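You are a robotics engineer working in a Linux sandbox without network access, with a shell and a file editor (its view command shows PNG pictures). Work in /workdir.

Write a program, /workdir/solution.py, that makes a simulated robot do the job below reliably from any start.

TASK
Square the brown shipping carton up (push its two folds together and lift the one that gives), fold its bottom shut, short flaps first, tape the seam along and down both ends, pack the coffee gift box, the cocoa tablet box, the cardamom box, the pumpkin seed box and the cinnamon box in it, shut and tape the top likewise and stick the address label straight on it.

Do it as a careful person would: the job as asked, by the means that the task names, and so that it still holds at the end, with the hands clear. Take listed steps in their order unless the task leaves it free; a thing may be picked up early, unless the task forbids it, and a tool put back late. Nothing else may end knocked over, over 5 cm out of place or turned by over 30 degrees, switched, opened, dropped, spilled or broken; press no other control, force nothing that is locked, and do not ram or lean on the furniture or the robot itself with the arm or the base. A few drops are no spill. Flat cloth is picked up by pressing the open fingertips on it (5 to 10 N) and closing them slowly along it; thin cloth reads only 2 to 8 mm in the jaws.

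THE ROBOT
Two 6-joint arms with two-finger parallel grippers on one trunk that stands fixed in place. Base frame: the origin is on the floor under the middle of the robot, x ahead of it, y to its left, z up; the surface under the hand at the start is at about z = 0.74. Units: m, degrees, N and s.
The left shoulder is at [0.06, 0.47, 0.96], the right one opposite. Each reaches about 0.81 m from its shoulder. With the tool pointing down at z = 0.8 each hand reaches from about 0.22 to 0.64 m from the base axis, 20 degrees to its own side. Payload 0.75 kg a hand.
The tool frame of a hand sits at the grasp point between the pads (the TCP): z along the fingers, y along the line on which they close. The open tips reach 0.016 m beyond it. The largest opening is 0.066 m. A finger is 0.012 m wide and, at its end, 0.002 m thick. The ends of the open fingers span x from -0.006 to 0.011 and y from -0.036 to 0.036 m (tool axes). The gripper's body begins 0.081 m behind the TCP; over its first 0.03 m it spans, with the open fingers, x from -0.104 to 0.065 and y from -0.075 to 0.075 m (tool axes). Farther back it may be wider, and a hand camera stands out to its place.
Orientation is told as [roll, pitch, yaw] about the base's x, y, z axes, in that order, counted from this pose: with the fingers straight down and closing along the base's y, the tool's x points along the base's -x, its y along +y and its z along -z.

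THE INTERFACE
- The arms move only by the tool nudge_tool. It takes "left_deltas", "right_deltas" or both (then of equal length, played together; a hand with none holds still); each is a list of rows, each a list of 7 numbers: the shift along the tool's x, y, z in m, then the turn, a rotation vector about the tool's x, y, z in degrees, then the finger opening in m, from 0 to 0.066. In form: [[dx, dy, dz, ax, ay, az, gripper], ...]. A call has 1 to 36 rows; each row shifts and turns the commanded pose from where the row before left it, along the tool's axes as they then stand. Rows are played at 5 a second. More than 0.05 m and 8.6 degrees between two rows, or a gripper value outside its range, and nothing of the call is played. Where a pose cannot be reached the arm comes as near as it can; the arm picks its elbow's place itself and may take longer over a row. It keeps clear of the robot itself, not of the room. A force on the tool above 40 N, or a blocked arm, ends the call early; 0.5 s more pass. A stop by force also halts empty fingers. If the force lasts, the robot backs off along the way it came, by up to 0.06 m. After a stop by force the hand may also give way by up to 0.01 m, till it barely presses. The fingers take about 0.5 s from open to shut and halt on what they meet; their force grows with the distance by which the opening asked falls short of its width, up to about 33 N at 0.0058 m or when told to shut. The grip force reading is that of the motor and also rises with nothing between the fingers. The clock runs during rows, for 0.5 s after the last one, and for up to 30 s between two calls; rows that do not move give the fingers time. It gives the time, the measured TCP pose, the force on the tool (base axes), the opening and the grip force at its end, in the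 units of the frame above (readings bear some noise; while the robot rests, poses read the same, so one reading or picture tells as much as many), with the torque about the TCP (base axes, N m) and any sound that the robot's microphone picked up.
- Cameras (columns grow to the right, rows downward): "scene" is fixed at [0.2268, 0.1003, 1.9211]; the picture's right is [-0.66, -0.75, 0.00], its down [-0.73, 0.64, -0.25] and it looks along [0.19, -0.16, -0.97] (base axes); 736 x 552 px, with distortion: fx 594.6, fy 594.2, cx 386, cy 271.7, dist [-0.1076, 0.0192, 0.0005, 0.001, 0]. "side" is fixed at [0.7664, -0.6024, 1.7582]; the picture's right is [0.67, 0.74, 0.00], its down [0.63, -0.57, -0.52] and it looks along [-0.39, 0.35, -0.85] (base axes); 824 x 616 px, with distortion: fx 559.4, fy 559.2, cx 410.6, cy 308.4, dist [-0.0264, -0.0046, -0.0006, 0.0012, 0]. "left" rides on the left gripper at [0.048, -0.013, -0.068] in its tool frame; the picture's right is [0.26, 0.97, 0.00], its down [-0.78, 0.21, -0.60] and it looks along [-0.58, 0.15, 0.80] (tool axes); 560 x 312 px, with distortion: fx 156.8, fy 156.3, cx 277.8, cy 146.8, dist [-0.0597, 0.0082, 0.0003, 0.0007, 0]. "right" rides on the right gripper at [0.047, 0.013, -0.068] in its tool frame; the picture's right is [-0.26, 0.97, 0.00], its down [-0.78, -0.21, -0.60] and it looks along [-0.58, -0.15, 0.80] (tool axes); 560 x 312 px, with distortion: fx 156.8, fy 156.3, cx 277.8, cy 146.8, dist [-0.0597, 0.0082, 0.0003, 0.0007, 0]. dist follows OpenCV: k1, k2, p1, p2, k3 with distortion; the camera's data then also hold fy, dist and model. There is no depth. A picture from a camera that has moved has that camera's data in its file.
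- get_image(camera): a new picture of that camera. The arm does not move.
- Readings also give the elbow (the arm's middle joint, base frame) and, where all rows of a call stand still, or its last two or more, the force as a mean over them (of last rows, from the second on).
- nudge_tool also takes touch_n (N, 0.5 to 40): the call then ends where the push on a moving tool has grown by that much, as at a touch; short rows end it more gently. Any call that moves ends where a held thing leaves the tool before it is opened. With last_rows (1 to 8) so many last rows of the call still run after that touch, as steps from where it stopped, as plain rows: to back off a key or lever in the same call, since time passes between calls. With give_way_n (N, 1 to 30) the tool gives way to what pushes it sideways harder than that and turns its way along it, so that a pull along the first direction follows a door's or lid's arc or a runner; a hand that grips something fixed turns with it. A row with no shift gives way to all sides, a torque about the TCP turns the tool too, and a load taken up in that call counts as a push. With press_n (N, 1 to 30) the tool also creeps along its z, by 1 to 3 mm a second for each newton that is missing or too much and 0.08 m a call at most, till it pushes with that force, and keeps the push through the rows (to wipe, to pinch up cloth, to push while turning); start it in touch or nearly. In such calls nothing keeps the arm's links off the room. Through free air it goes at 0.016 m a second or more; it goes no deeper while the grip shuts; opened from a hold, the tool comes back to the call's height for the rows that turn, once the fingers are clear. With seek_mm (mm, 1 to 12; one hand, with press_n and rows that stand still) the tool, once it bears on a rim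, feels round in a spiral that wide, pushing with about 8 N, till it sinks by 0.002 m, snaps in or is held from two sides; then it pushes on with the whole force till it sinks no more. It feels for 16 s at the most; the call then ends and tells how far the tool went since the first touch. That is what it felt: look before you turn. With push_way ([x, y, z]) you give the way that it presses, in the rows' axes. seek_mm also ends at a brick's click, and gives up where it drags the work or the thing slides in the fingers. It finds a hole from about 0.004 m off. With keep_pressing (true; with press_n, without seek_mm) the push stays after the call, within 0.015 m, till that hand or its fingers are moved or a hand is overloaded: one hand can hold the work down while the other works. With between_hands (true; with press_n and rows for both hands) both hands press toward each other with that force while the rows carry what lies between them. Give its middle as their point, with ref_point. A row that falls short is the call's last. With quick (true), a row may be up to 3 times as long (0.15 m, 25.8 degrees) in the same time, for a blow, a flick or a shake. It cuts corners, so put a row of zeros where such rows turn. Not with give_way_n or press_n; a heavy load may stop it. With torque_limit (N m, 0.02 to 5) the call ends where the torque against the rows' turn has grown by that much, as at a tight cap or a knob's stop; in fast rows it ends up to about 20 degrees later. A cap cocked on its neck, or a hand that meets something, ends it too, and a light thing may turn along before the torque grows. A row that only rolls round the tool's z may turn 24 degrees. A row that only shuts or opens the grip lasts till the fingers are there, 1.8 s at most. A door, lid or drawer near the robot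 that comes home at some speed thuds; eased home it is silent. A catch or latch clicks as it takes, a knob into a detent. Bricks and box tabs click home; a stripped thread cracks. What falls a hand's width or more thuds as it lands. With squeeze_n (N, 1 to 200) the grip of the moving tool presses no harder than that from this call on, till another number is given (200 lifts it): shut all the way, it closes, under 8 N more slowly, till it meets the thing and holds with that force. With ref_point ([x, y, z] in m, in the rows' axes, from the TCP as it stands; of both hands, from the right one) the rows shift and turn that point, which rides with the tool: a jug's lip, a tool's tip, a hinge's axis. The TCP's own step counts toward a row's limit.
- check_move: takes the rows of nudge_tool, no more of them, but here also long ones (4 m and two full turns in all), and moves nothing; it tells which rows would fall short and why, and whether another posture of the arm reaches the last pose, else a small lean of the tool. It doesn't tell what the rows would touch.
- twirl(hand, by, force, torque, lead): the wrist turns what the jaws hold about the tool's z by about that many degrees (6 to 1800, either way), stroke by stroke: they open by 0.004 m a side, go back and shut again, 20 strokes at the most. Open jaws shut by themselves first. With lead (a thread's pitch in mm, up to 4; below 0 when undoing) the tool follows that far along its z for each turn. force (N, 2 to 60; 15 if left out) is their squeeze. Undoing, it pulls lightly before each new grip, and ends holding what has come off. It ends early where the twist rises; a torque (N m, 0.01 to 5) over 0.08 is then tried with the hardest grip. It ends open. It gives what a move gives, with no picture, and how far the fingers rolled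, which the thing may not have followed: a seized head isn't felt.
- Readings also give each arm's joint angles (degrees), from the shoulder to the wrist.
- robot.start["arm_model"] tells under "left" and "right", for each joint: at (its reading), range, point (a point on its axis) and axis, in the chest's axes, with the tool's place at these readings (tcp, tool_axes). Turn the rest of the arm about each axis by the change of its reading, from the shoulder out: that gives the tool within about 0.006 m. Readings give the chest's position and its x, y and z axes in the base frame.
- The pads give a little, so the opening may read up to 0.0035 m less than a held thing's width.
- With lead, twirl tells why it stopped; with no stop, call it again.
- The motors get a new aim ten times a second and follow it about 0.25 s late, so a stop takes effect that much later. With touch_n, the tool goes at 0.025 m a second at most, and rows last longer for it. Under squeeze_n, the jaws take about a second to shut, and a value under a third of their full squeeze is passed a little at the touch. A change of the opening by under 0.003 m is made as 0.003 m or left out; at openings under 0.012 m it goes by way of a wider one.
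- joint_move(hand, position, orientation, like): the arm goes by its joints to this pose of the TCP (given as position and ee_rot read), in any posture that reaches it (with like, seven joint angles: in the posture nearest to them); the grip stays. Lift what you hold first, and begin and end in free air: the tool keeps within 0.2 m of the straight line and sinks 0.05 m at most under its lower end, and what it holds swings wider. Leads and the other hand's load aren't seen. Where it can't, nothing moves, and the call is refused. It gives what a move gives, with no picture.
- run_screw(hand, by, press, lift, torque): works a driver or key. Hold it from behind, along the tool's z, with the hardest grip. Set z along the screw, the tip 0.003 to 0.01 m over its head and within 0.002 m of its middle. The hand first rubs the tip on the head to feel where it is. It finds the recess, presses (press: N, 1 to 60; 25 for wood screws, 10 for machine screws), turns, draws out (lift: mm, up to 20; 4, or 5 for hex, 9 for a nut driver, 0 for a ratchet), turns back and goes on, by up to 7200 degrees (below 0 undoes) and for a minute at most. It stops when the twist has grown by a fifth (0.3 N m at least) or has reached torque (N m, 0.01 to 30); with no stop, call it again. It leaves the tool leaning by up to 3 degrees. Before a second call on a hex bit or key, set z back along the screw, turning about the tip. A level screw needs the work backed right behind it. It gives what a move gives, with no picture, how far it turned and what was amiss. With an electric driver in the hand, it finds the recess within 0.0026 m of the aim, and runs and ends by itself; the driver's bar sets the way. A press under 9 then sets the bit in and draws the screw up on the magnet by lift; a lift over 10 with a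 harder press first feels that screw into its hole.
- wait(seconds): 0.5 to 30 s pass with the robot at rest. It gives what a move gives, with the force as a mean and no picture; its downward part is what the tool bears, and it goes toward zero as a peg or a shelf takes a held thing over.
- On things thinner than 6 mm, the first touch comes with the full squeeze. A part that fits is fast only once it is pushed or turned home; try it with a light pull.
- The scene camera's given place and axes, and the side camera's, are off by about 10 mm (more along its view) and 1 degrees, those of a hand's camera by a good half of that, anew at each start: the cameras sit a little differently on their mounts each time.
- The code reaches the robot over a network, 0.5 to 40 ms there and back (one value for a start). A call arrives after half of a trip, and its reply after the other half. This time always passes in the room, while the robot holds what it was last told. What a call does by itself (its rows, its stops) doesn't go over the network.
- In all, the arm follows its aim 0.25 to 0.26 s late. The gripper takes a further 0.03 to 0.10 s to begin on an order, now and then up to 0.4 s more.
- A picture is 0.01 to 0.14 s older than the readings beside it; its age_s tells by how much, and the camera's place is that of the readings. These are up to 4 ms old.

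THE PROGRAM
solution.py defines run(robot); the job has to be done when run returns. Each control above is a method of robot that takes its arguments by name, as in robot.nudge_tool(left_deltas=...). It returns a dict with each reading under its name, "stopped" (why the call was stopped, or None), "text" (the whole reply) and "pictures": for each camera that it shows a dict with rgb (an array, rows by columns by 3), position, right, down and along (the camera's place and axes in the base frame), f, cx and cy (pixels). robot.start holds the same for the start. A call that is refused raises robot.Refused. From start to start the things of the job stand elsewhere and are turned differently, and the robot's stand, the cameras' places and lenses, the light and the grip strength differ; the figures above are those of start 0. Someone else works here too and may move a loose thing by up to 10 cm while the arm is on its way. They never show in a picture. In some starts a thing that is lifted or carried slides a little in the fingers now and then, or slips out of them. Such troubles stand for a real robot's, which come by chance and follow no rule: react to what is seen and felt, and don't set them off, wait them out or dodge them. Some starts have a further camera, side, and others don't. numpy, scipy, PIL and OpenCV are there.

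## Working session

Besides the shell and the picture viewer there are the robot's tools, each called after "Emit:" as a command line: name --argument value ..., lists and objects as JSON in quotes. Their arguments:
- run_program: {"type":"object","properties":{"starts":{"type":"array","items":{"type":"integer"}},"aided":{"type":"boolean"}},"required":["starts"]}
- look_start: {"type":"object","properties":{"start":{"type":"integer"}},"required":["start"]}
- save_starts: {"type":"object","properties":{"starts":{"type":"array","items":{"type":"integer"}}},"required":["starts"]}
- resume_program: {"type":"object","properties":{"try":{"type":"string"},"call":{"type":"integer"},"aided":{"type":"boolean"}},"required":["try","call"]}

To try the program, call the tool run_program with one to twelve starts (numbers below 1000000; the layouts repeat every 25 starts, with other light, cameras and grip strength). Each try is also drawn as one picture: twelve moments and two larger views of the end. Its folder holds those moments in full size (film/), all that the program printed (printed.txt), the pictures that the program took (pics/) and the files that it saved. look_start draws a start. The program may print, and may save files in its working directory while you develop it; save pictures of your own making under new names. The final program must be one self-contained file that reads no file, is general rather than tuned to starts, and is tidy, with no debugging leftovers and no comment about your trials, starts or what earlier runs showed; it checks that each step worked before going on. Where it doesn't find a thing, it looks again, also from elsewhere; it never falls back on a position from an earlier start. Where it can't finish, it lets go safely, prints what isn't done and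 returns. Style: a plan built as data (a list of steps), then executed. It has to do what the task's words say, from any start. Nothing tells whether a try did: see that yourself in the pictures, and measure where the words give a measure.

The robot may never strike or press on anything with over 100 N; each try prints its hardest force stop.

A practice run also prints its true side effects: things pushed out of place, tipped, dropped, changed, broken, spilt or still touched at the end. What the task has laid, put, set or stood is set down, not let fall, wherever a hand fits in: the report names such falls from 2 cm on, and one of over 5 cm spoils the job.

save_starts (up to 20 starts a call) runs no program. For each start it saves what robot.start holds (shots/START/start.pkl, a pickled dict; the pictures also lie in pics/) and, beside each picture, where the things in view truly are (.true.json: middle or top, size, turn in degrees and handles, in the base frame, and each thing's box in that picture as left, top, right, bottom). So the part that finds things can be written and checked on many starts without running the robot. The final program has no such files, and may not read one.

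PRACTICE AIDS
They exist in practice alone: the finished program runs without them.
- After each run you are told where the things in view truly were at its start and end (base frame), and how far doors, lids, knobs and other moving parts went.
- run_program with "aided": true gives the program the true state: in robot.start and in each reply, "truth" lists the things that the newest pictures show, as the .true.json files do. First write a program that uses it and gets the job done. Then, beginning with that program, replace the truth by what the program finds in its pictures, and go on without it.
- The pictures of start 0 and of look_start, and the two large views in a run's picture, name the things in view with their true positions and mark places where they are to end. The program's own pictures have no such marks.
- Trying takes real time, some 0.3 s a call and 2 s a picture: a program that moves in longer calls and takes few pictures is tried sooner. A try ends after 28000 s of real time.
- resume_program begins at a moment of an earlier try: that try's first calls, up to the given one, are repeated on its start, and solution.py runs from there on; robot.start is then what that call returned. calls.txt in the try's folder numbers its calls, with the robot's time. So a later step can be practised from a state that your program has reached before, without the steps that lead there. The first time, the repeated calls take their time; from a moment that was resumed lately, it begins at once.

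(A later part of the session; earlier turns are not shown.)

```bash
cd /workdir; ls; wc -l src/*.py; cat src/h_tape.py
```

```text
dev
pics
runs
shots
solution.py
src
start0
tmp
tools
  154 src/a_geometry.py
  335 src/b_motion.py
  281 src/c_sight.py
  163 src/d_things.py
  156 src/e_job.py
  140 src/f_square.py
  124 src/g_fold.py
  195 src/h_tape.py
  150 src/i_pack.py
   98 src/j_label.py
  105 src/z_plan.py
 1901 total


# --------------------------------------------------------------------------- the tape gun

GRIP = Pose(vec(0.045, 0, 0), DOWN @ rot_z(180))  # the tool on the gun's handle
ROLLER, ROLLER_RADIUS = vec(0.2293, -0.031, 0), 0.0173
STIFFNESS = 500  # of the arm that holds the gun, in N/m
SHORTER, DROOPED = vec(-0.004, 0, 0, 0, 0, 0), vec(-0.001, 0, 0, 0, 0, -2.5)  # small shifts and turns of the gun in the fingers
HANGING_HIGH, HANGING_LOW = Posture((20, 0, 65, 0, 25, 0), 0), Posture((20, 0, 118, 0, -28, 0), 0)


def on_gun(arm, gun):
    """The pose in which to take the lying gun, as near to its direction as the wrist rolls."""
    point = gun.centre + GRIP.p[0] * heading(gun.yaw) + (GUN_LEVEL - 0.002) * Z
    return Pose(point, rot_z(min(wrap(gun.yaw), yaw_of(point - arm.shoulder) - 11)) @ GRIP.R, 0.055)


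def rolling_up(arm, grasp):
    """Poses that stand the gun up on its roller, since held level it would twist out of the fingers."""
    yaw, foot, poses, pitch = yaw_of(grasp.R[:, 0]), vec(0.193, -0.036, -0.029), [], 0
    for roll, least in ((0, 12), (6, 24), (16, 34), (30, 42), (45, 48), (60, 52), (75, 56), (90, 60)):
        for pitch in range(max(pitch, least), 90):
            axes = rot_z(yaw) @ rot_y(pitch) @ rot_x(roll)
            drawn = foot[0] * (1 - cos(pitch)) + (grasp.p[0] - 0.4) * ramp(roll, 0, 30)
            pose = Pose(grasp.p + (rot_z(yaw) - axes) @ foot - drawn * heading(yaw), axes @ GRIP.R, 0)
            if -173 < arm.joints_for(pose, vec(0, 0, 0, 45, 90, -170))[5] < 0:
                break
        poses.append(pose)
    return poses


def with_roller_at(point, yaw, pitch, slip=(0,) * 6):
    """The tool's pose with the roller at the point and the handle rising from it toward yaw."""
    axes = rot_z(yaw + 180) @ rot_x(90) @ rot_z(-pitch)
    return Pose(point - axes @ (ROLLER - GRIP.p + slip[:3]), axes @ rotation(slip[3:]).T @ GRIP.R, 0)


def roller_of(tool):
    return tool.p + tool.R @ GRIP.R.T @ (ROLLER - GRIP.p)


def holds_gun(arm):
    return 0.017 < arm.gap < 0.028


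def take_gun(job):
    rig, arm = job.rig, job.rig.right
    grasp = job.hover_over("tape gun", arm, partial(on_gun, arm), 0.07)
    rig.move(right=backed(grasp, 0.033), step=0.012)
    rig.move(right=grasp, step=0.008)
    rig.settle("right")
    rig.grip(right=0)
    inhand('shut')
    require(holds_gun(arm), "the gun's handle is not between the fingers")
    rising = rolling_up(arm, grasp)
    rig.move(right=rising, step=0.012, turn=4)
    job.taken = Taken(arm, "tape gun", grasp)
    inhand('rolled')
    rig.move(right=shifted(rising[-1], 0.07 * Z))
    rig.settle("right")
    inhand('up')
    require(holds_gun(arm), "the tape gun has slipped from the fingers")
    rig.move(right=with_roller_at(vec(0.48, -0.4, 1), 165, 75), step=0.02, turn=5)
    rig.move(right=HANGING_HIGH, step=0.02, turn=5, by_joints=True)
    inhand('high')
    rig.leap(arm, HANGING_LOW)
    rig.settle("right")
    inhand('low')


def held_gun(tool, *slip):
    axes = tool.R @ GRIP.R.T @ rotation(slip[3:])
    return placed(GUN_TAPE, tool.p + axes @ (slip[:3] - GRIP.p), axes)


def measure_slip(job):
    """Show the gun to the left hand's camera; returns how it is shifted and turned in the fingers."""
    rig, site = job.rig, job.site
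    rig.move(right=with_roller_at(site.at(-0.18, 0, 0.1), site.yaw, 85), step=0.015)
    rig.settle("right")
    gun = Shape(partial(held_gun, rig.right.pose), ("tape", "not tape"), (0, 0, 0, 0, 3, 0), (0.007, 0.003, 0.004, 1, 5, 2))
    views = job.glance(), job.eyes.look("left")
    require(views[0], "the carton is not where it was")
    sightings = fit([(view, gun) for view in views], [gun], (24, 12, 5, 3))
    inhand('measured %s %s' % (mm((rotation(gun.value[3:]) @ (gun.value[:3] - GRIP.p + ROLLER)) @ GRIP.R), ['%.2f' % match([s]) for s in sightings]))
    require(match(sightings) > 0.2, "the tape gun does not hang as it should")
    return gun.value


def pressing(site, slip, along, up, pitch, push, weight):
    """The pose that holds the roller at a place by the seam, leaning on it with a push along the seam and a weight."""
    force, loose = vec(push, -weight), vec(-sin(pitch + 9), cos(pitch + 9))  # the handle gives this way in the fingers
    bend = force @ loose / 280
    along, up = vec(along, up) + force / STIFFNESS + bend * loose
    aside = 0.0005 * max(push, 0) - 0.0008 * max(weight, 0) - 0.002  # the arm gives sideways as well
    return with_roller_at(site.at(along, aside, up), site.yaw, pitch - np.degrees(bend / 0.187), slip)


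def beside_seam(site, up):
    return tips_at(site.at(0.02, 0.066, LONG_HINGE + up), aim(-Z - 0.75 * site.across - 0.7 * site.along, y=site.across), 0)


def tape_seam(job):
    """Roll the tape up the far end, along the seam and down the near end, and cut it."""
    rig, arm, slip = job.rig, job.rig.right, measure_slip(job)
    end, top = vec(LENGTH / 2, LONG_HINGE) + SHEET / 2 + ROLLER_RADIUS

    def roll(*stages):
        for stage in stages:
            rig.move(right=pressing(job.site, slip, *stage), step=0.004, turn=3, rest=0)
            rolled('', stage)

    def bear(stage, outward, force, remedy):
        """The tape sticks only under pressure: till the arm gives enough, the gun is taken to have slipped by the remedy."""
        for _ in range(5):
            roll(stage)
            if arm.lag @ outward > force / STIFFNESS:
                return
            slip[:] += remedy

    for push in (10, 13, 15):
        rig.move(right=pressing(job.site, slip, -end - 0.02, 0, 85, 0, 0), step=0.012)
        rig.settle("right")
        del rig.sounds[:]
        roll((-end, 0.01, 84, push, -5), (-end, top - 0.022, 82, push, -5))
        if rig.sounds[-1:] == ["rip"]:
            break
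        roll((-end - 0.02, top - 0.024, 85, 0, 0))
    else:
        raise Trouble("the tape has not caught on the carton")
    del rig.sounds[:]
    roll((-0.12, top - 0.004, 80, 3, -5), (-0.118, top + 0.012, 80, 2.5, -4))  # the roller cannot be pushed over the edge
    roll((-0.107, top + 0.006, 78, 0.5, -2), (-0.107, top, 77, 0.5, 6))
    bear((-0.09, top, 76, 2, 6), Z, 4.7, SHORTER)
    site = job.site
    rig.move(left=shifted(rig.left.goal, 0.065 * Z), step=0.008)
    rig.move(left=[on_seam(site, 0.04, 0.03, 0.066, 0, 32, 20), beside_seam(site, 0.04)])
    rig.move(left=beside_seam(site, -0.019), step=0.008)
    roll((-0.04, top, 66, 3, 6), (0.02, top, 52, 2.5, 5), (0.07, top, 40, 2, 5))
    job.glance()
    roll((0.1, top, 34, 2.5, 5), (0.12, top, 33, 2.5, 4), (end, top, 32, 3, 1), (end + 0.004, top - 0.012, 30, 2, 0))
    for up in (0.041, 0.029, 0.014):
        bear((end, up, 30, -5.5, 2), job.site.along, 4.3, DROOPED)
        if arm.lag[2] > 0.011:  # the roller has caught on the wall's upper edge
            roll((end + 0.012, up + 0.005, 30, 0, 0), (end, up, 30, -5.5, 2))
    del rig.sounds[:]
    for out, up, pitch in ((0, 0.018, 38), (0, 0.015, 46), (0, 0.012, 52), (0, 0.009, 58), (0.01, 0.004, 62),
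                           (0.025, 0, 66), (0.04, -0.004, 66), (0.055, -0.008, 66)):
        if "snap" not in rig.sounds:  # the blade cuts only a taut tape
            roll((end + out, up, pitch, -3, -1))
    rig.move(right=[pressing(job.site, slip, end + 0.045, up, 60, 0, 0) for up in (0.012, 0.13)], step=0.01)
    rig.move(left=backed(beside_seam(site, 0.02), 0.08))
    require("snap" in rig.sounds, "the tape has not been cut")


def put_gun_back(job):
    rig, arm, site = job.rig, job.rig.right, job.site
    rig.swing(left=PARKED)
    if arm.q[4] < 0:
        rig.move(right=with_roller_at(flat(site.at(-0.03, -0.12, 0)) + 1.01 * Z, site.yaw, 80), step=0.02, turn=5)
        rig.move(right=HANGING_LOW, step=0.02, turn=5, by_joints=True)
        rig.leap(arm, HANGING_HIGH)
    rising = rolling_up(arm, job.taken.pose)
    rig.move(right=[with_roller_at(vec(0.48, -0.4, 1), 165, 75), shifted(rising[-1], 0.07 * Z)], step=0.02, turn=5)
    rig.settle("right")
    inhand('over')
    rig.move(right=rising[::-1] + [shifted(job.taken.pose, 0.002 * Z, 0)], step=0.012, turn=4)
    inhand('laid')
    rig.grip(right=0.055)
    rig.move(right=backed(arm.goal, 0.12), step=0.015)
    job.taken = None
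    arm.trim[:] = 0
    rig.swing(right=PARKED)


def taped(view, site, middles):
    """The share of those points of the seam's line at which the view has the tape, which is more orange than the card."""
    lanes = np.array(middles)[:, None] + np.outer((-0.016, -0.005, 0.005, 0.016, -0.055, 0.055), site.across)
    colours = view.sample(view.colours, view.project(lanes.reshape(-1, 3)).reshape(len(lanes), -1, 2))
    orange = colours[..., 0] - colours[..., 1]
    log('   orange', (orange[:, :4].mean(1) - np.median(orange[:, 4:])).round(2)[::max(len(orange) // 6, 1)], view.shows(lanes.reshape(-1, 3)).mean().round(2))
    keep(view)
    return np.mean(orange[:, :4].mean(1) > np.median(orange[:, 4:]) + 0.12)


def check_tape(job):
    """Look at the seam from above, and at either end of it from a hand."""
    view, site = job.glance(), job.site
    require(view and taped(view, site, [site.at(along, 0, LONG_HINGE) for along in np.arange(-0.11, 0.115, 0.01)]) > 0.85,
            "the seam is not taped all along")
    job.rig.swing(*(Pose(site.at(way * 0.22, way * 0.13, 0.09), rot_z(site.yaw + 52 + way * 90) @ DOWN, OPEN) for way in (1, -1)))
    tails = [taped(job.eyes.look(side), site, [site.at(way * (LENGTH + SHEET) / 2, 0, up) for up in np.arange(0.04, -0.005, -0.008)])
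             for side, way in zip(SIDES, (1, -1))]
    job.rig.swing(PARKED, PARKED)
    require(min(tails) > 0.6, "the tape does not run down both ends")
```

```bash
cd /workdir; cat src/z_plan.py src/e_job.py
```

```text
# --------------------------------------------------------------------------- after a mishap

def withdraw(job, arm):
    """Lift a hand clear of the carton; one that carries nothing is opened and drawn back first."""
    if job.taken and job.taken.arm is arm:
        lowest = roller_of(arm.pose)[2] + 0.03 if job.taken.name == "tape gun" else arm.tips[2]
    else:
        job.rig.grip(**{arm.side: min(arm.gap + 0.025, OPEN)})
        job.rig.move_one(arm, backed(arm.goal, 0.025), step=0.008)
        lowest = arm.tips[2]
    job.rig.move_one(arm, shifted(arm.goal, max(1.02 - lowest, 0) * Z), step=0.012)


def put_back(job):
    """Lay down what a hand still holds where it was taken."""
    if not job.taken:
        return
    arm, name, pose = job.taken
    if name == "tape gun" and holds_gun(arm):
        put_gun_back(job)
    elif name == "address label" or arm.gap > 0.01:
        job.rig.swing_one(arm, shifted(pose, 0.12 * Z, 0))
        job.rig.move_one(arm, pose._replace(gap=0), step=0.008)
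        job.rig.move_one(arm, [pose, backed(pose, 0.06), shifted(backed(pose, 0.06), 0.1 * Z)], step=0.008)
    job.taken = None
    arm.trim[:] = 0


def park(job):
    job.rig.swing(*(None if job.taken and job.taken.arm is arm else PARKED for arm in job.rig.arms.values()))


def let_go(job):
    """Get both hands empty and out of the way, as far as that can be done."""
    rig = job.rig
    moves = [partial(withdraw, job, arm) for arm in rig.arms.values() if norm(arm.goal_q - PARKED.q) > 1]
    for move in moves + [partial(put_back, job), partial(park, job)]:
        try:
            move()
        except (Trouble, rig.robot.Refused) as trouble:
            print("While letting go:", trouble)


def review(job):
    """Find out afresh where the carton is and how its flaps stand."""
    require(not job.taken, "a hand is not empty")
    site = job.site
    if site.level == LYING:
        shapes = [Carton(site._replace(opening=angle), wall_doubt=6) for angle in (2, 12, 24)]
    else:
        shapes = [Carton(site, flaps, 8, 8) for flaps in (UP, (10, 10, 40, 40), (10, 10, 90, 90), SHUT)]
    job.inspect(*shapes, far=0.18, turn=44)
    job.rig.swing(PARKED, PARKED)


# --------------------------------------------------------------------------- the plan

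ATTEMPTS = 4
PACKING_SITE = Site(vec(0.4, 0, 0), 157, ON_BOTTOM)
SLOTS = {"coffee gift box": Slot(-0.056, -0.038, 0, 22, (23, -17)),
         "cocoa tablet box": Slot(0.056, -0.038, 0, 22, (0,)),
         "cardamom box": Slot(0.045, 0.036, 0, 20, (6,)),
         "pumpkin seed box": Slot(-0.052, 0.036, 0, 20, (23, -20)),
         "cinnamon box": Slot(-0.052, 0.03, 0.032, 16, (21, -20))}
TAPING = [take_gun, tape_seam, put_gun_back, check_tape]

# Each stage begins and ends with empty hands. After a mishap it begins anew, and steps that are done pass by themselves.
PLAN = [("find the things", [survey]),
        ("square the carton up", [open_carton, stand_carton_up, square_carton]),
        ("fold the bottom's short flaps", [fold_bottom_short_flaps]),
        ("shut and tape the bottom", [partial(move_carton, site=WORK_SITE), fold_long_flaps, *TAPING]),
        ("turn the carton over", [partial(roll_carton, site=Site(vec(0.4, -0.025, 0), 162, ON_END), grip=(-0.025, 0.012)),
                                  partial(roll_carton, site=PACKING_SITE, grip=(-0.036, 0.025)),
                                  partial(move_carton, site=PACKING_SITE)]),
        *((f"pack the {name}", [partial(pack_box, name=name, slot=slot)]) for name, slot in SLOTS.items()),
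        ("shut and tape the top", [partial(move_carton, site=WORK_SITE._replace(level=ON_BOTTOM)),
                                   partial(fold_top_short_flaps, along=0.06), partial(fold_long_flaps, along=0.06), *TAPING]),
        ("stick the label on", [take_label, stick_label]),
        ("rub the label on", [rub_label])]


def carry_out(job, steps):
    """Go through the steps of a stage, anew after each mishap; returns whether they have all worked."""
    for attempt in range(ATTEMPTS):
        try:
            if attempt and survey not in steps:
                review(job)
            for step in steps:
                step(job)
            return True
        except Exception as trouble:
            print("Trouble:", trouble)
            let_go(job)
    return False


def run(robot):
    job = Job(robot)
    for index, (_, steps) in enumerate(PLAN):
        if not carry_out(job, steps):
            print("Not done:", "; ".join(name for name, _ in PLAN[index:]))
            return
    print("The carton is packed, taped and labelled.")


# --------------------------------------------------------------------------- the job and its survey

SURVEY = ((0, 35, 75, 55, 80, 115), (-5, 10, 120, 65, 80, -30), (50, 45, 45, 0, 95, 15),
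          (45, 0, 130, 25, 10, -20), (80, 55, 30, -45, 105, -100), (80, 5, 125, -65, 55, -75))
FOUND = 0.55  # this share of a thing's outline or look has to match
CROSS = np.array([Z, X + Z, Z - X])  # the middle and both ends of a block's top
Taken = namedtuple("Taken", "arm name pose")


class Job:
    """The robot and what is known of the things."""
    site = property(lambda self: self.carton.site)

    def __init__(self, robot):
        self.rig = Rig(robot)
        self.eyes = Eyes(self.rig)
        self.near_edge = None  # of the table
        self.carton = None
        self.loose = {"tape gun": Shape(lying_gun, ("red", "not red"), (0.45, 0, 0), LOOSE),
                      "address label": Shape(lying_label, ("white", "not white"), (0.45, 0, 0), LOOSE),
                      **{name: Shape(partial(lying_box, box.size), ("not table", "table"), (0.45, 0, 0), LOOSE)
                         for name, box in BOXES.items()}}  # what lies on the table
        self.looks = {}  # of the boxes' tops
        self.taken = None  # which arm holds which of these, and in what pose it took it

    def obstacles(self, names):
        """The blocks that those loose things take up; the label stands for its feeder."""
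        bulk = {"address label": standing_feeder, "tape gun": partial(lying_gun, blocks=GUN_BULK)}
        return np.vstack([np.zeros((0, 4, 3))] + [bulk.get(name, self.loose[name].build)(*self.loose[name].value) for name in names])

    def room_for(self, site, left=None, right=None, margin=0.015):
        """The nearest site to that one where the carton, and hands in those poses, are in reach and clear of the loose things."""
        hands = [(arm, pose) for arm, pose in zip(self.rig.arms.values(), (left, right)) if pose]
        blocks = np.vstack([Carton(site).blocks] + [placed(hand_blocks(pose.gap), pose.p, pose.R) for _, pose in hands])
        shifts = grid(np.arange(-0.08, 0.035, 0.01), np.arange(-0.08, 0.145, 0.01), [0])
        shifts = shifts[site.centre[0] + shifts[:, 0] > self.near_edge + 0.075]
        strain = vec(*(sum(max(arm.reach(shifted(pose, shift)) - REACH, 0) for arm, pose in hands) for shift in shifts))
        room = np.minimum(clearance(blocks, np.vstack([self.obstacles(self.loose), [PLATE]]), shifts), margin)
        return site._replace(centre=site.centre + shifts[np.argmin(np.linalg.norm(shifts * (1.5, 1, 1), axis=1) + 3 * strain - 10 * room)])

    def inspect(self, *shapes, far=0.12, turn=32):
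        """Look at the carton from both hands and from above, and keep the shape that suits best; returns the view from above."""
        self.rig.swing(*(Pose(vec(0.29, -0.02 - 0.33 * arm.sign, 1.09), rot_z(68 * arm.sign) @ DOWN, OPEN)
                         for arm in self.rig.arms.values()))
        views = [self.eyes.look(camera) for camera in ("scene", *SIDES)]

        def suits(shape):
            search(views[0], shape, around(shape, far, 0.01, turn, 4), 0.01)
            sightings = fit([(view, shape) for view in views], [shape, *(view.guesses[-1] for view in views[1:])], (10, 5, 3))
            report(self, shape, views, sightings)
            return match(sightings)

        merits = [suits(shape) for shape in shapes]
        require(max(merits) > 0.4, "the carton does not look as it should")
        self.carton = shapes[np.argmax(merits)]
        self.update(views[0])
        return views[0]

    def glance(self, flaps=SHUT):
        """Follow up from above where the standing carton has slid to; returns the view, if the carton shows in it."""
        view, shape = self.eyes.look(), Carton(self.site, flaps, 1, 0)
        sightings = fit([(view, shape)], [shape], (16, 8, 3))
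        report(self, shape, [view], sightings)
        if match(sightings) > 0.4:
            self.carton = shape
            return view
        return None

    def confirm(self, view, name):
        """Whether the view shows a loose thing about where it is thought to be; puts it where it shows."""
        shape, before = self.loose[name], self.loose[name].value.copy()
        places = around(shape, 0.012, 0.004, 12, 4)
        merit = recognise(view, shape, self.looks[name], places) if name in self.looks else search(view, shape, places, 0.006)
        confirmed(self, name, view, merit)
        put(shape, shape.value if merit > FOUND else before)
        return merit > FOUND

    def spot(self, view, name, known):
        """Look for a loose thing all over the table, but where the carton and the known things are; returns its match."""
        shape, spots = self.loose[name], partial(spots_of, view, [self.carton.blocks, self.obstacles(known)], self.near_edge)
        if name == "tape gun":
            return search(view, shape, turned(spots("red", 0.78), np.arange(0, 360, 8)), 0.008)
        if name == "address label":
            return search(view, shape, turned(spots("white", 0.815), np.arange(90, 270, 8)), 0.006)
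        tops = spots("not table", TABLE + BOXES[name].size[2])
        if name in self.looks:
            return recognise(view, shape, self.looks[name], turned(tops, np.arange(0, 360, 12)))
        return search(view, shape, turned(tops, np.arange(0, 180, 12)), 0.006, BOXES[name].colour)

    def update(self, view, anew=False):
        """Follow up the loose things whose places are in sight, or else all, the clearest first; returns those found."""
        before = {name: shape.value.copy() for name, shape in self.loose.items()}
        sought = [name for name, shape in self.loose.items() if anew or view.shows(shape.blocks[0, 0] + CROSS @ shape.blocks[0, 1:]).all()]
        found = [name for name in sought if self.confirm(view, name)]
        for least in (0.8, 0.65, FOUND):
            for name in sought:
                if name not in found and self.spot(view, name, found) > least:
                    found.append(name)
        for name, shape in self.loose.items():
            put(shape, shape.value if name in found else before[name])
            if name in found and name in BOXES and name not in self.looks:
                self.looks[name] = top_colours(view, shape, shape.value[None])[0]
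        return found

    def hover_over(self, name, arm, grasp, height):
        """Bring the hand over a loose thing, wherever it has been put meanwhile; returns the pose in which to take it."""
        shape, move = self.loose[name], partial(self.rig.swing_one, arm)
        for attempt in range(4):
            move(PARKED)
            self.update(self.eyes.look(), anew=attempt > 0)
            aimed = grasp(shape)
            move([backed(aimed, 0.12), backed(aimed, height)])
            self.rig.settle(arm.side)
            view = self.eyes.look(arm.side)
            if self.confirm(view, name):
                sightings = fit([(view, shape)], [shape], (8, 4, 3))
                seen(self, name, view, sightings)
                if norm(rotvec(grasp(shape).R.T @ aimed.R)) < 20:
                    return grasp(shape)
            move(backed(aimed, 0.12))
        raise Trouble(f"the {name} is not to be found")


def survey(job):
    """Find the things and, from pictures of them in many postures, the faults of the arms and cameras."""
    rig, eyes = job.rig, job.eyes
    rig.swing(PARKED, PARKED)
    before = eyes.look()
    job.near_edge, job.carton = table_edge(before), Carton(Site(vec(0.45, 0.05, 0), 0, LYING, 2), wall_doubt=0)
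    search(before, job.carton, around(job.carton, 0.24, 0.015, 44, 4), 0.012)
    require(match(fit([(before, job.carton)], [job.carton, eyes.scene], (8, 4, 3))) > 0.5, "the flat carton is not to be seen")
    marks = [job.carton] + [job.loose[name] for name in job.update(before, anew=True)]
    views = []
    for side in SIDES:
        for q in SURVEY:
            rig.swing(**{side: Posture(q)})
            views.append(eyes.look(side))
        rig.swing(**{side: PARKED})
    after = eyes.look()
    marks = [shape for shape in marks if match([Sighting(after, shape, 3)]) > 0.8 * match([Sighting(before, shape, 3)])]
    require(job.carton in marks, "the carton has been moved")
    require(calibrate(job, views, after, marks), "the pictures from the hands do not agree with the one from above")
    job.near_edge = table_edge(after)
    job.update(after, anew=True)


def calibrate(job, views, scene, marks):
    arms, fingers = job.rig.arms.values(), [(view, Fingers()) for view in views]
    fit(fingers, [arm.mount for arm in arms], (22, 12, 5))
    guesses = [job.eyes.scene, *marks, *(guess for arm in arms for guess in (arm.offsets, arm.seat))]
    fit([(view, job.carton) for view in views] + [(scene, shape) for shape in marks], guesses, (36, 20, 10))
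    guesses += [arm.mount for arm in arms] + [view.guesses[-1] for view in views]
    sightings = fit([(view, shape) for view in views + [scene] for shape in marks] + fingers, guesses, (6, 3))
    return all(match([s for s in sightings if s.view.arm is arm and s.shape is job.carton]) > 0.5 for arm in arms)
```

```bash
cd /workdir; cat src/b_motion.py
```

```text
# --------------------------------------------------------------------------- arms

SIDES = ("left", "right")
JOINT_MIN = vec(-175, -104, 2, -175, -105, -175)
JOINT_MAX = vec(175, 70, 178, 175, 126, 175)
ELBOW = vec(0.06, 0, 0.3)  # from the shoulder, with the upper arm upright
FOREARM = 0.3
HAND = 0.1997  # from the wrist to the tool's centre point
REACH = 0.565  # the wrist is kept this near to the shoulder
FRICTION = vec(0.15, 0.8, 0.36, 0.12, 0.17, 0.2)  # how far each joint trails its command
SAG_WRIST = vec(0, 2.7, 0.8, 0, 0, 0)  # how far it sags for each metre of lever to the wrist
SAG_HAND = vec(0, 0.7, 1.0, 1.8, 1.5, 0)  # and from there to the fingers
GIVE = vec(0.32, 0.32, 0.17, 0.72, 0.3, 3)  # how far it gives for each newton metre
ROWS_PER_CALL = 36
Posture = namedtuple("Posture", "q gap", defaults=(OPEN,))
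PARKED = Posture((-30, -40, 120, 0, 90, 0))  # out of the scene camera's view of the table


def hand_blocks(gap):
    """Fingers, then the body of a hand, in the tool's axes."""
    fingers = [span((-wide, way * gap / 2, start), (wide, way * (gap / 2 + thick), end)) for way in (1, -1)
               for wide, thick, start, end in ((0.011, 0.008, 0, TIP), (0.019, 0.018, -0.025, 0), (0.029, 0.028, -0.08, -0.025))]
    return np.array(fingers + [span((-0.025, -0.075, -0.107), (0.025, 0.075, -0.081)),
                               span((-0.113, -0.023, -0.145), (-0.04, 0.023, -0.098)),
                               span((0.03, -0.03, -0.1), (0.065, 0.03, -0.075)),
                               span((-0.045, -0.03, -0.235), (0.035, 0.03, -0.1))])


def link_block(start, end, across, half):
    return block((start + end) / 2, aim(end - start, y=across), (half, half, norm(end - start) / 2 + half))


class Arm:
    """One arm: its kinematics, its readings and what it has been told."""

    def __init__(self, side):
        self.side = side
        self.sign = 1 if side == "right" else -1
        self.shoulder = vec(0.06, -0.47 * self.sign, 0.96)
        self.offsets = Guess([0] * 6, [1.5, 1, 1.5, 2.5, 2.5, 2.5])  # of the joints from their readings
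        self.seat = Guess([0] * 6, [0.007, 0.007, 0.004, 0.25, 0.25, 0.01])  # shift and tilt of the shoulder
        self.mount = Guess([0] * 6, [0.004, 0.004, 0.006, 0.6, 0.6, 0.6])  # shift and turn of the hand camera
        self.told = self.q = self.gap = None  # as read
        self.goal_q = self.goal_gap = None  # where it is meant to be
        self.sent = None  # the commanded pose that brings it there
        self.way = np.zeros(6)  # in which sense each joint moved last
        self.trim = np.zeros(6)  # what a load adds to the joints' sag
        self.adrift = False  # whether the robot's command may differ from the one sent

    def read(self, reply):
        angles = Rotation.from_euler("xyz", reply[self.side + "_ee_rot"], degrees=True)
        self.told = Pose(vec(*reply[self.side + "_position"]), angles.as_matrix() @ DOWN)
        self.q = np.delete(vec(*reply[self.side + "_joint angles"]), 2)
        self.gap = reply[self.side + "_finger_gap"]

    @property
    def pose(self):
        return self.corrected(self.told, self.q)

    @property
    def goal(self):
        return self.pose_at(self.goal_q, self.goal_gap)

    @property
    def tips(self):
        return self.pose.p + TIP * self.pose.R[:, 2]

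    @property
    def lag(self):
        """How far the tool stands off its goal, which is how hard it presses."""
        return self.pose.p - self.goal.p

    def ideal(self, q):
        """Elbow, wrist and tool points from the shoulder, the tool's axes and the joints' axes of a faultless arm."""
        s = self.sign
        turret = rot_z(s * q[0])
        forearm = turret @ rot_y(q[1] + q[2])
        twisted = forearm @ rot_z(s * q[3])
        R = twisted @ rot_y(q[4]) @ rot_z(s * q[5])
        elbow = turret @ rot_y(q[1]) @ ELBOW
        wrist = elbow + FOREARM * forearm[:, 2]
        axes = np.array([s * Z, turret[:, 1], turret[:, 1], s * forearm[:, 2], twisted[:, 1], s * R[:, 2]])
        return np.array([elbow, wrist, wrist + HAND * R[:, 2]]), R, axes

    def links(self, q):
        """Elbow, wrist and tool points and the tool's axes when the joints read q."""
        points, R, _ = self.ideal(q + self.offsets.value)
        tilt = rotation(self.seat.value[3:])
        return points @ tilt.T + self.shoulder + self.seat.value[:3], tilt @ R

    def pose_at(self, q, gap=None):
        points, R = self.links(q)
        return Pose(points[2], R, gap)

    def corrected(self, told, q):
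        (points, R, _), real = self.ideal(q), self.pose_at(q)
        return Pose(real.p + told.p - self.shoulder - points[2], real.R @ R.T @ told.R)

    def blocks(self, q, gap):
        """The hand's blocks, then forearm and upper arm."""
        (elbow, wrist, tool), R = self.links(q)
        across = heading(self.sign * q[0] + 90)
        return np.vstack([placed(hand_blocks(gap), tool, R),
                          [link_block(elbow, wrist, across, 0.033), link_block(self.shoulder, elbow, across, 0.04)]])

    def reach(self, pose):
        return norm(pose.p - HAND * pose.R[:, 2] - self.shoulder - self.seat.value[:3])

    def eased(self, pose):
        """The pose, leaned about its fingertips as far toward the shoulder as it takes to reach it."""
        if self.reach(pose) <= REACH:
            return pose
        fingers, length = pose.R[:, 2], HAND + TIP
        tips = pose.p + TIP * fingers
        ray = tips - self.shoulder - self.seat.value[:3]
        most = np.arccos(min((ray @ ray + length ** 2 - REACH ** 2) / (2 * norm(ray) * length), 1))
        lean = np.degrees(np.arccos(fingers @ unit(ray)) - most)
        return tips_at(tips, rotation(lean * unit(np.cross(fingers, ray))) @ pose.R, pose.gap)

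    def joints_for(self, pose, near=None):
        """Joint readings for the pose, with the wrist nearest to near or least twisted; None if it is too far away."""
        s, tilt = self.sign, rotation(self.seat.value[3:])
        w = (pose.p - HAND * pose.R[:, 2] - self.shoulder - self.seat.value[:3]) @ tilt
        upper, slant = norm(ELBOW), np.degrees(np.arctan2(ELBOW[0], ELBOW[2]))
        c = (w @ w - upper ** 2 - FOREARM ** 2) / (2 * upper * FOREARM)
        if abs(c) > 1:
            return None
        bend = np.degrees(np.arccos(c))
        lean = np.degrees(np.arctan2(np.hypot(w[0], w[1]), w[2])
                          - np.arctan2(FOREARM * sin(bend), upper + FOREARM * c))
        M = (tilt @ rot_z(yaw_of(w)) @ rot_y(lean + bend)).T @ pose.R
        twist, roll = yaw_of(M[:, 2]), yaw_of((-M[2, 0], M[2, 1]))
        pitch = np.degrees(np.arccos(np.clip(M[2, 2], -1, 1)))
        arm = (s * yaw_of(w), lean - slant, bend + slant)
        both = (vec(*arm, s * twist, pitch, s * roll), vec(*arm, s * twist + 180, -pitch, s * roll + 180))
        return min((wrap(q - self.offsets.value) for q in both),
                   key=lambda q: abs(q[3]) + 10 * max(-35 - q[4], 0) if near is None else np.abs(wrap(q - near))[3:].sum())

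    def along_line(self, start, end, q, count):
        """Joint readings from q on, in so many steps along the straight way between two poses."""
        angles = [q]
        for share in np.arange(1, count + 1) / count:
            angles.append(self.joints_for(between(start, end, share), angles[-1]))
            require(within_limits(angles[-1]), f"the {self.side} arm cannot follow the way to {end.p.round(2)}")
        return np.array(angles)

    def ways_along(self, path):
        """With the wrist bent either way: how far the joints keep off their limits along the poses, and the first posture."""
        path = [self.eased(pose) for pose in path]
        q = self.joints_for(path[0])
        for angles in ([q], [self.joints_for(path[0], wrap(q + (0, 0, 0, 180, -2 * q[4], 180)))]):
            for pose in path[1:]:
                angles.append(angles[-1] + wrap(self.joints_for(pose, angles[-1]) - angles[-1]))
            yield np.minimum(angles - JOINT_MIN, JOINT_MAX - angles)[:, 3:].min(), Posture(tuple(angles[0]), path[0].gap)

    def start_of(self, path):
        return max(self.ways_along(path))[1]

    def can_reach(self, pose, margin=4, reach=0.585):
        return self.reach(pose) < reach and within_limits(self.joints_for(pose), margin)

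    def pushing(self, pose, force):
        """The pose to aim at so that the fingertips push with that force when they are held in the pose."""
        q = self.joints_for(self.eased(pose), self.goal_q)
        (elbow, wrist, tool), R, axes = self.ideal(q)
        levers = tool + TIP * R[:, 2] - np.array([0 * Z, 0 * Z, elbow, wrist, wrist, wrist])
        return self.pose_at(q + GIVE * (np.cross(axes, levers) @ force), pose.gap)

    def command_for(self, q, way):
        """The pose to command so that the soft joints come to rest at q."""
        (elbow, wrist, tool), _, axes = self.ideal(q)
        hubs = np.array([0 * Z, 0 * Z, elbow, wrist, wrist, wrist])
        lift = SAG_WRIST * np.cross(axes, wrist - hubs)[:, 2] + SAG_HAND * np.cross(axes, tool - wrist)[:, 2]
        points, R, _ = self.ideal(np.clip(q + lift + FRICTION * way + self.trim, JOINT_MIN + 0.5, JOINT_MAX - 0.5))
        return Pose(self.shoulder + points[2], R)

    def row_to(self, q, gap):
        """The next row of a nudge, which takes the arm on to the joint angles q."""
        self.way = np.clip(self.way + (q - self.goal_q) / 0.15, -1, 1)
        self.goal_q, self.goal_gap = q, gap
        new, old = self.command_for(q, self.way), self.sent
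        shift, turn = old.R.T @ (new.p - old.p), rotvec(old.R.T @ new.R)
        shift *= min(1, 0.049 / max(norm(shift), 1e-9))
        turn *= min(1, 8.5 / max(norm(turn), 1e-9))
        self.sent = Pose(old.p + old.R @ shift, old.R @ rotation(turn))
        return [*map(float, shift), *map(float, turn), float(np.clip(gap, 0, OPEN))]

    def rest_where_it_is(self, gap):
        """After a stop the robot's command is the pose at which it stands."""
        self.goal_q, self.goal_gap, self.sent, self.adrift = self.q, gap, self.told, True


def within_limits(q, margin=0):
    return q is not None and bool((q > JOINT_MIN + margin).all() and (q < JOINT_MAX - margin).all())


class Rig:
    """Moves both arms along paths of poses."""

    def __init__(self, robot):
        self.robot = robot
        self.arms = {side: Arm(side) for side in SIDES}
        self.left, self.right = self.arms.values()
        self.sounds = []
        for arm in self.arms.values():
            arm.read(robot.start)
            arm.rest_where_it_is(OPEN)

    def call(self, name, **arguments):
        reply = getattr(self.robot, name)(**arguments)
        if "left_position" in reply:
            for arm in self.arms.values():
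                arm.read(reply)
        for heard in re.findall(r"heard: (.*)", reply["text"]):
            self.sounds += re.findall(r"\w+", heard)
        for side in re.findall(r"(left|right) hand out of reach", reply["text"]):
            self.arms[side].adrift = True
        return reply

    def anchor(self, side):
        """Tell an arm in free air its pose outright, as rows only ever add to the pose commanded before."""
        arm = self.arms[side]
        if arm.adrift or np.abs(arm.goal_q - arm.q).max() > 8:
            pose = arm.command_for(arm.goal_q, arm.way)
            angles = Rotation.from_matrix(pose.R @ DOWN).as_euler("xyz", degrees=True)
            try:
                self.call("joint_move", hand=side, position=pose.p.tolist(), orientation=angles.tolist(),
                          like=np.insert(arm.goal_q, 2, 0).tolist())
                arm.sent, arm.adrift = pose, False
            except self.robot.Refused:
                pass

    def leap(self, arm, posture):
        """Go to a posture through a straight wrist, where rows would leave open which way it bends."""
        arm.goal_q = vec(*posture.q)
        self.anchor(arm.side)
        require(np.abs(arm.goal_q - arm.q).max() < 15, f"the {arm.side} arm has not come to its posture")

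    def plan(self, paths, step, turn, by_joints):
        """Joint angles and finger openings, row by row, for paths that both arms follow together."""
        rows = {side: [] for side in paths}
        here = {side: (self.arms[side].goal, self.arms[side].goal_q) for side in paths}
        for index in range(max(map(len, paths.values()))):
            legs, count = {}, 1
            for side, path in paths.items():
                arm, (start, q0) = self.arms[side], here[side]
                end = path[min(index, len(path) - 1)]
                if isinstance(end, Posture):
                    end, q1 = arm.pose_at(vec(*end.q), end.gap), vec(*end.q)
                else:
                    end = arm.eased(Pose(*(old if new is None else new for old, new in zip(start, end))))
                    q1 = arm.joints_for(end)
                require(not by_joints or within_limits(q1), f"the {side} arm cannot reach {end.p.round(2)}")
                samples = [arm.pose_at(q) for q in np.linspace(q0, q1, 13)] if by_joints else [start, end]
                pace = max(max(norm(b.p - a.p) / step, norm(rotvec(a.R.T @ b.R)) / turn)
                           for a, b in zip(samples, samples[1:]))
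                count = max(count, int(np.ceil(max(pace * (len(samples) - 1), by_joints and np.abs(q1 - q0).max() / 12))))
                legs[side] = start, end, q0, q1
            for count in (count, 2 * count, 3 * count):
                parts = {side: np.linspace(q0, q1, count + 1) if by_joints else self.arms[side].along_line(start, end, q0, count)
                         for side, (start, end, q0, q1) in legs.items()}
                fastest = max(np.abs(np.diff(part, axis=0)).max() for part in parts.values())
                if fastest < 16:
                    break
            require(fastest < 60, "a wrist cannot follow its way")
            for side, (_, end, _, _) in legs.items():
                rows[side] += [(q, end.gap) for q in parts[side][1:]]
                here[side] = end, parts[side][-1]
        return rows

    def play(self, rows):
        """Play planned rows; returns why the robot stopped, or None."""
        while len(next(iter(rows.values()))):
            deltas = {side + "_deltas": [self.arms[side].row_to(*row) for row in part[:ROWS_PER_CALL]]
                      for side, part in rows.items()}
            stopped, done = self.call("nudge_tool", **deltas)["stopped"], ROWS_PER_CALL
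            if stopped:
                at = re.search(r"row (\d+)", stopped)
                done = min(int(at.group(1)) if at else done, len(next(iter(deltas.values()))))
                for side, part in rows.items():
                    self.arms[side].rest_where_it_is(part[max(done - 1, 0)][1])
                if "left the tool" not in stopped:
                    return stopped
                rows = {side: part[:done] + part[max(done - 1, 0):] for side, part in rows.items()}
            rows = {side: part[done:] for side, part in rows.items()}
        return None

    def move(self, left=None, right=None, step=0.025, turn=6, rest=1, by_joints=False):
        """Move to a pose or through a list of poses, by at most step and turn a row, and rest some rows."""
        paths = {side: path if isinstance(path, list) else [path]
                 for side, path in zip(SIDES, (left, right)) if path is not None}
        rows = self.plan(paths, step, turn, by_joints)
        return self.play({side: part + part[-1:] * rest for side, part in rows.items()})

    def swing(self, left=None, right=None):
        """Move through free air by the joints."""
        stopped = self.move(left, right, step=0.04, turn=8, rest=2, by_joints=True)
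        require(not stopped, f"an arm was stopped on its way: {stopped}")
        for side, path in zip(SIDES, (left, right)):
            if path is not None:
                self.anchor(side)

    def move_one(self, arm, path, **pace):
        return self.move(**{arm.side: path}, **pace)

    def swing_one(self, arm, path):
        self.swing(**{arm.side: path})

    def follow(self, pairs, **pace):
        """Move both hands through a list of pairs of poses."""
        return self.move(*map(list, zip(*pairs)), **pace)

    def back_off(self, distance, gap=None):
        self.move(*(backed(arm.goal, distance, gap) for arm in self.arms.values()))

    def grip(self, rest=4, **gaps):
        self.move(**{side: Pose(None, None, gap) for side, gap in gaps.items()}, rest=rest)

    def settle(self, *sides, tries=2):
        """In free air, take out what the arms stand off their goals."""
        for side in sides or SIDES:
            self.anchor(side)
        for _ in range(tries):
            rows = {}
            for side in sides or SIDES:
                arm = self.arms[side]
                error = arm.goal_q - arm.q
                if norm(arm.lag) > 0.0015 or np.abs(error[3:]).max() > 0.7:
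                    arm.trim = np.clip(arm.trim + error, -4, 4)
                    arm.way = np.where(np.abs(error) > 0.12, np.sign(error), arm.way)
                    rows[side] = [(arm.goal_q, arm.goal_gap)] * 2
            if rows:
                self.play(rows)
```

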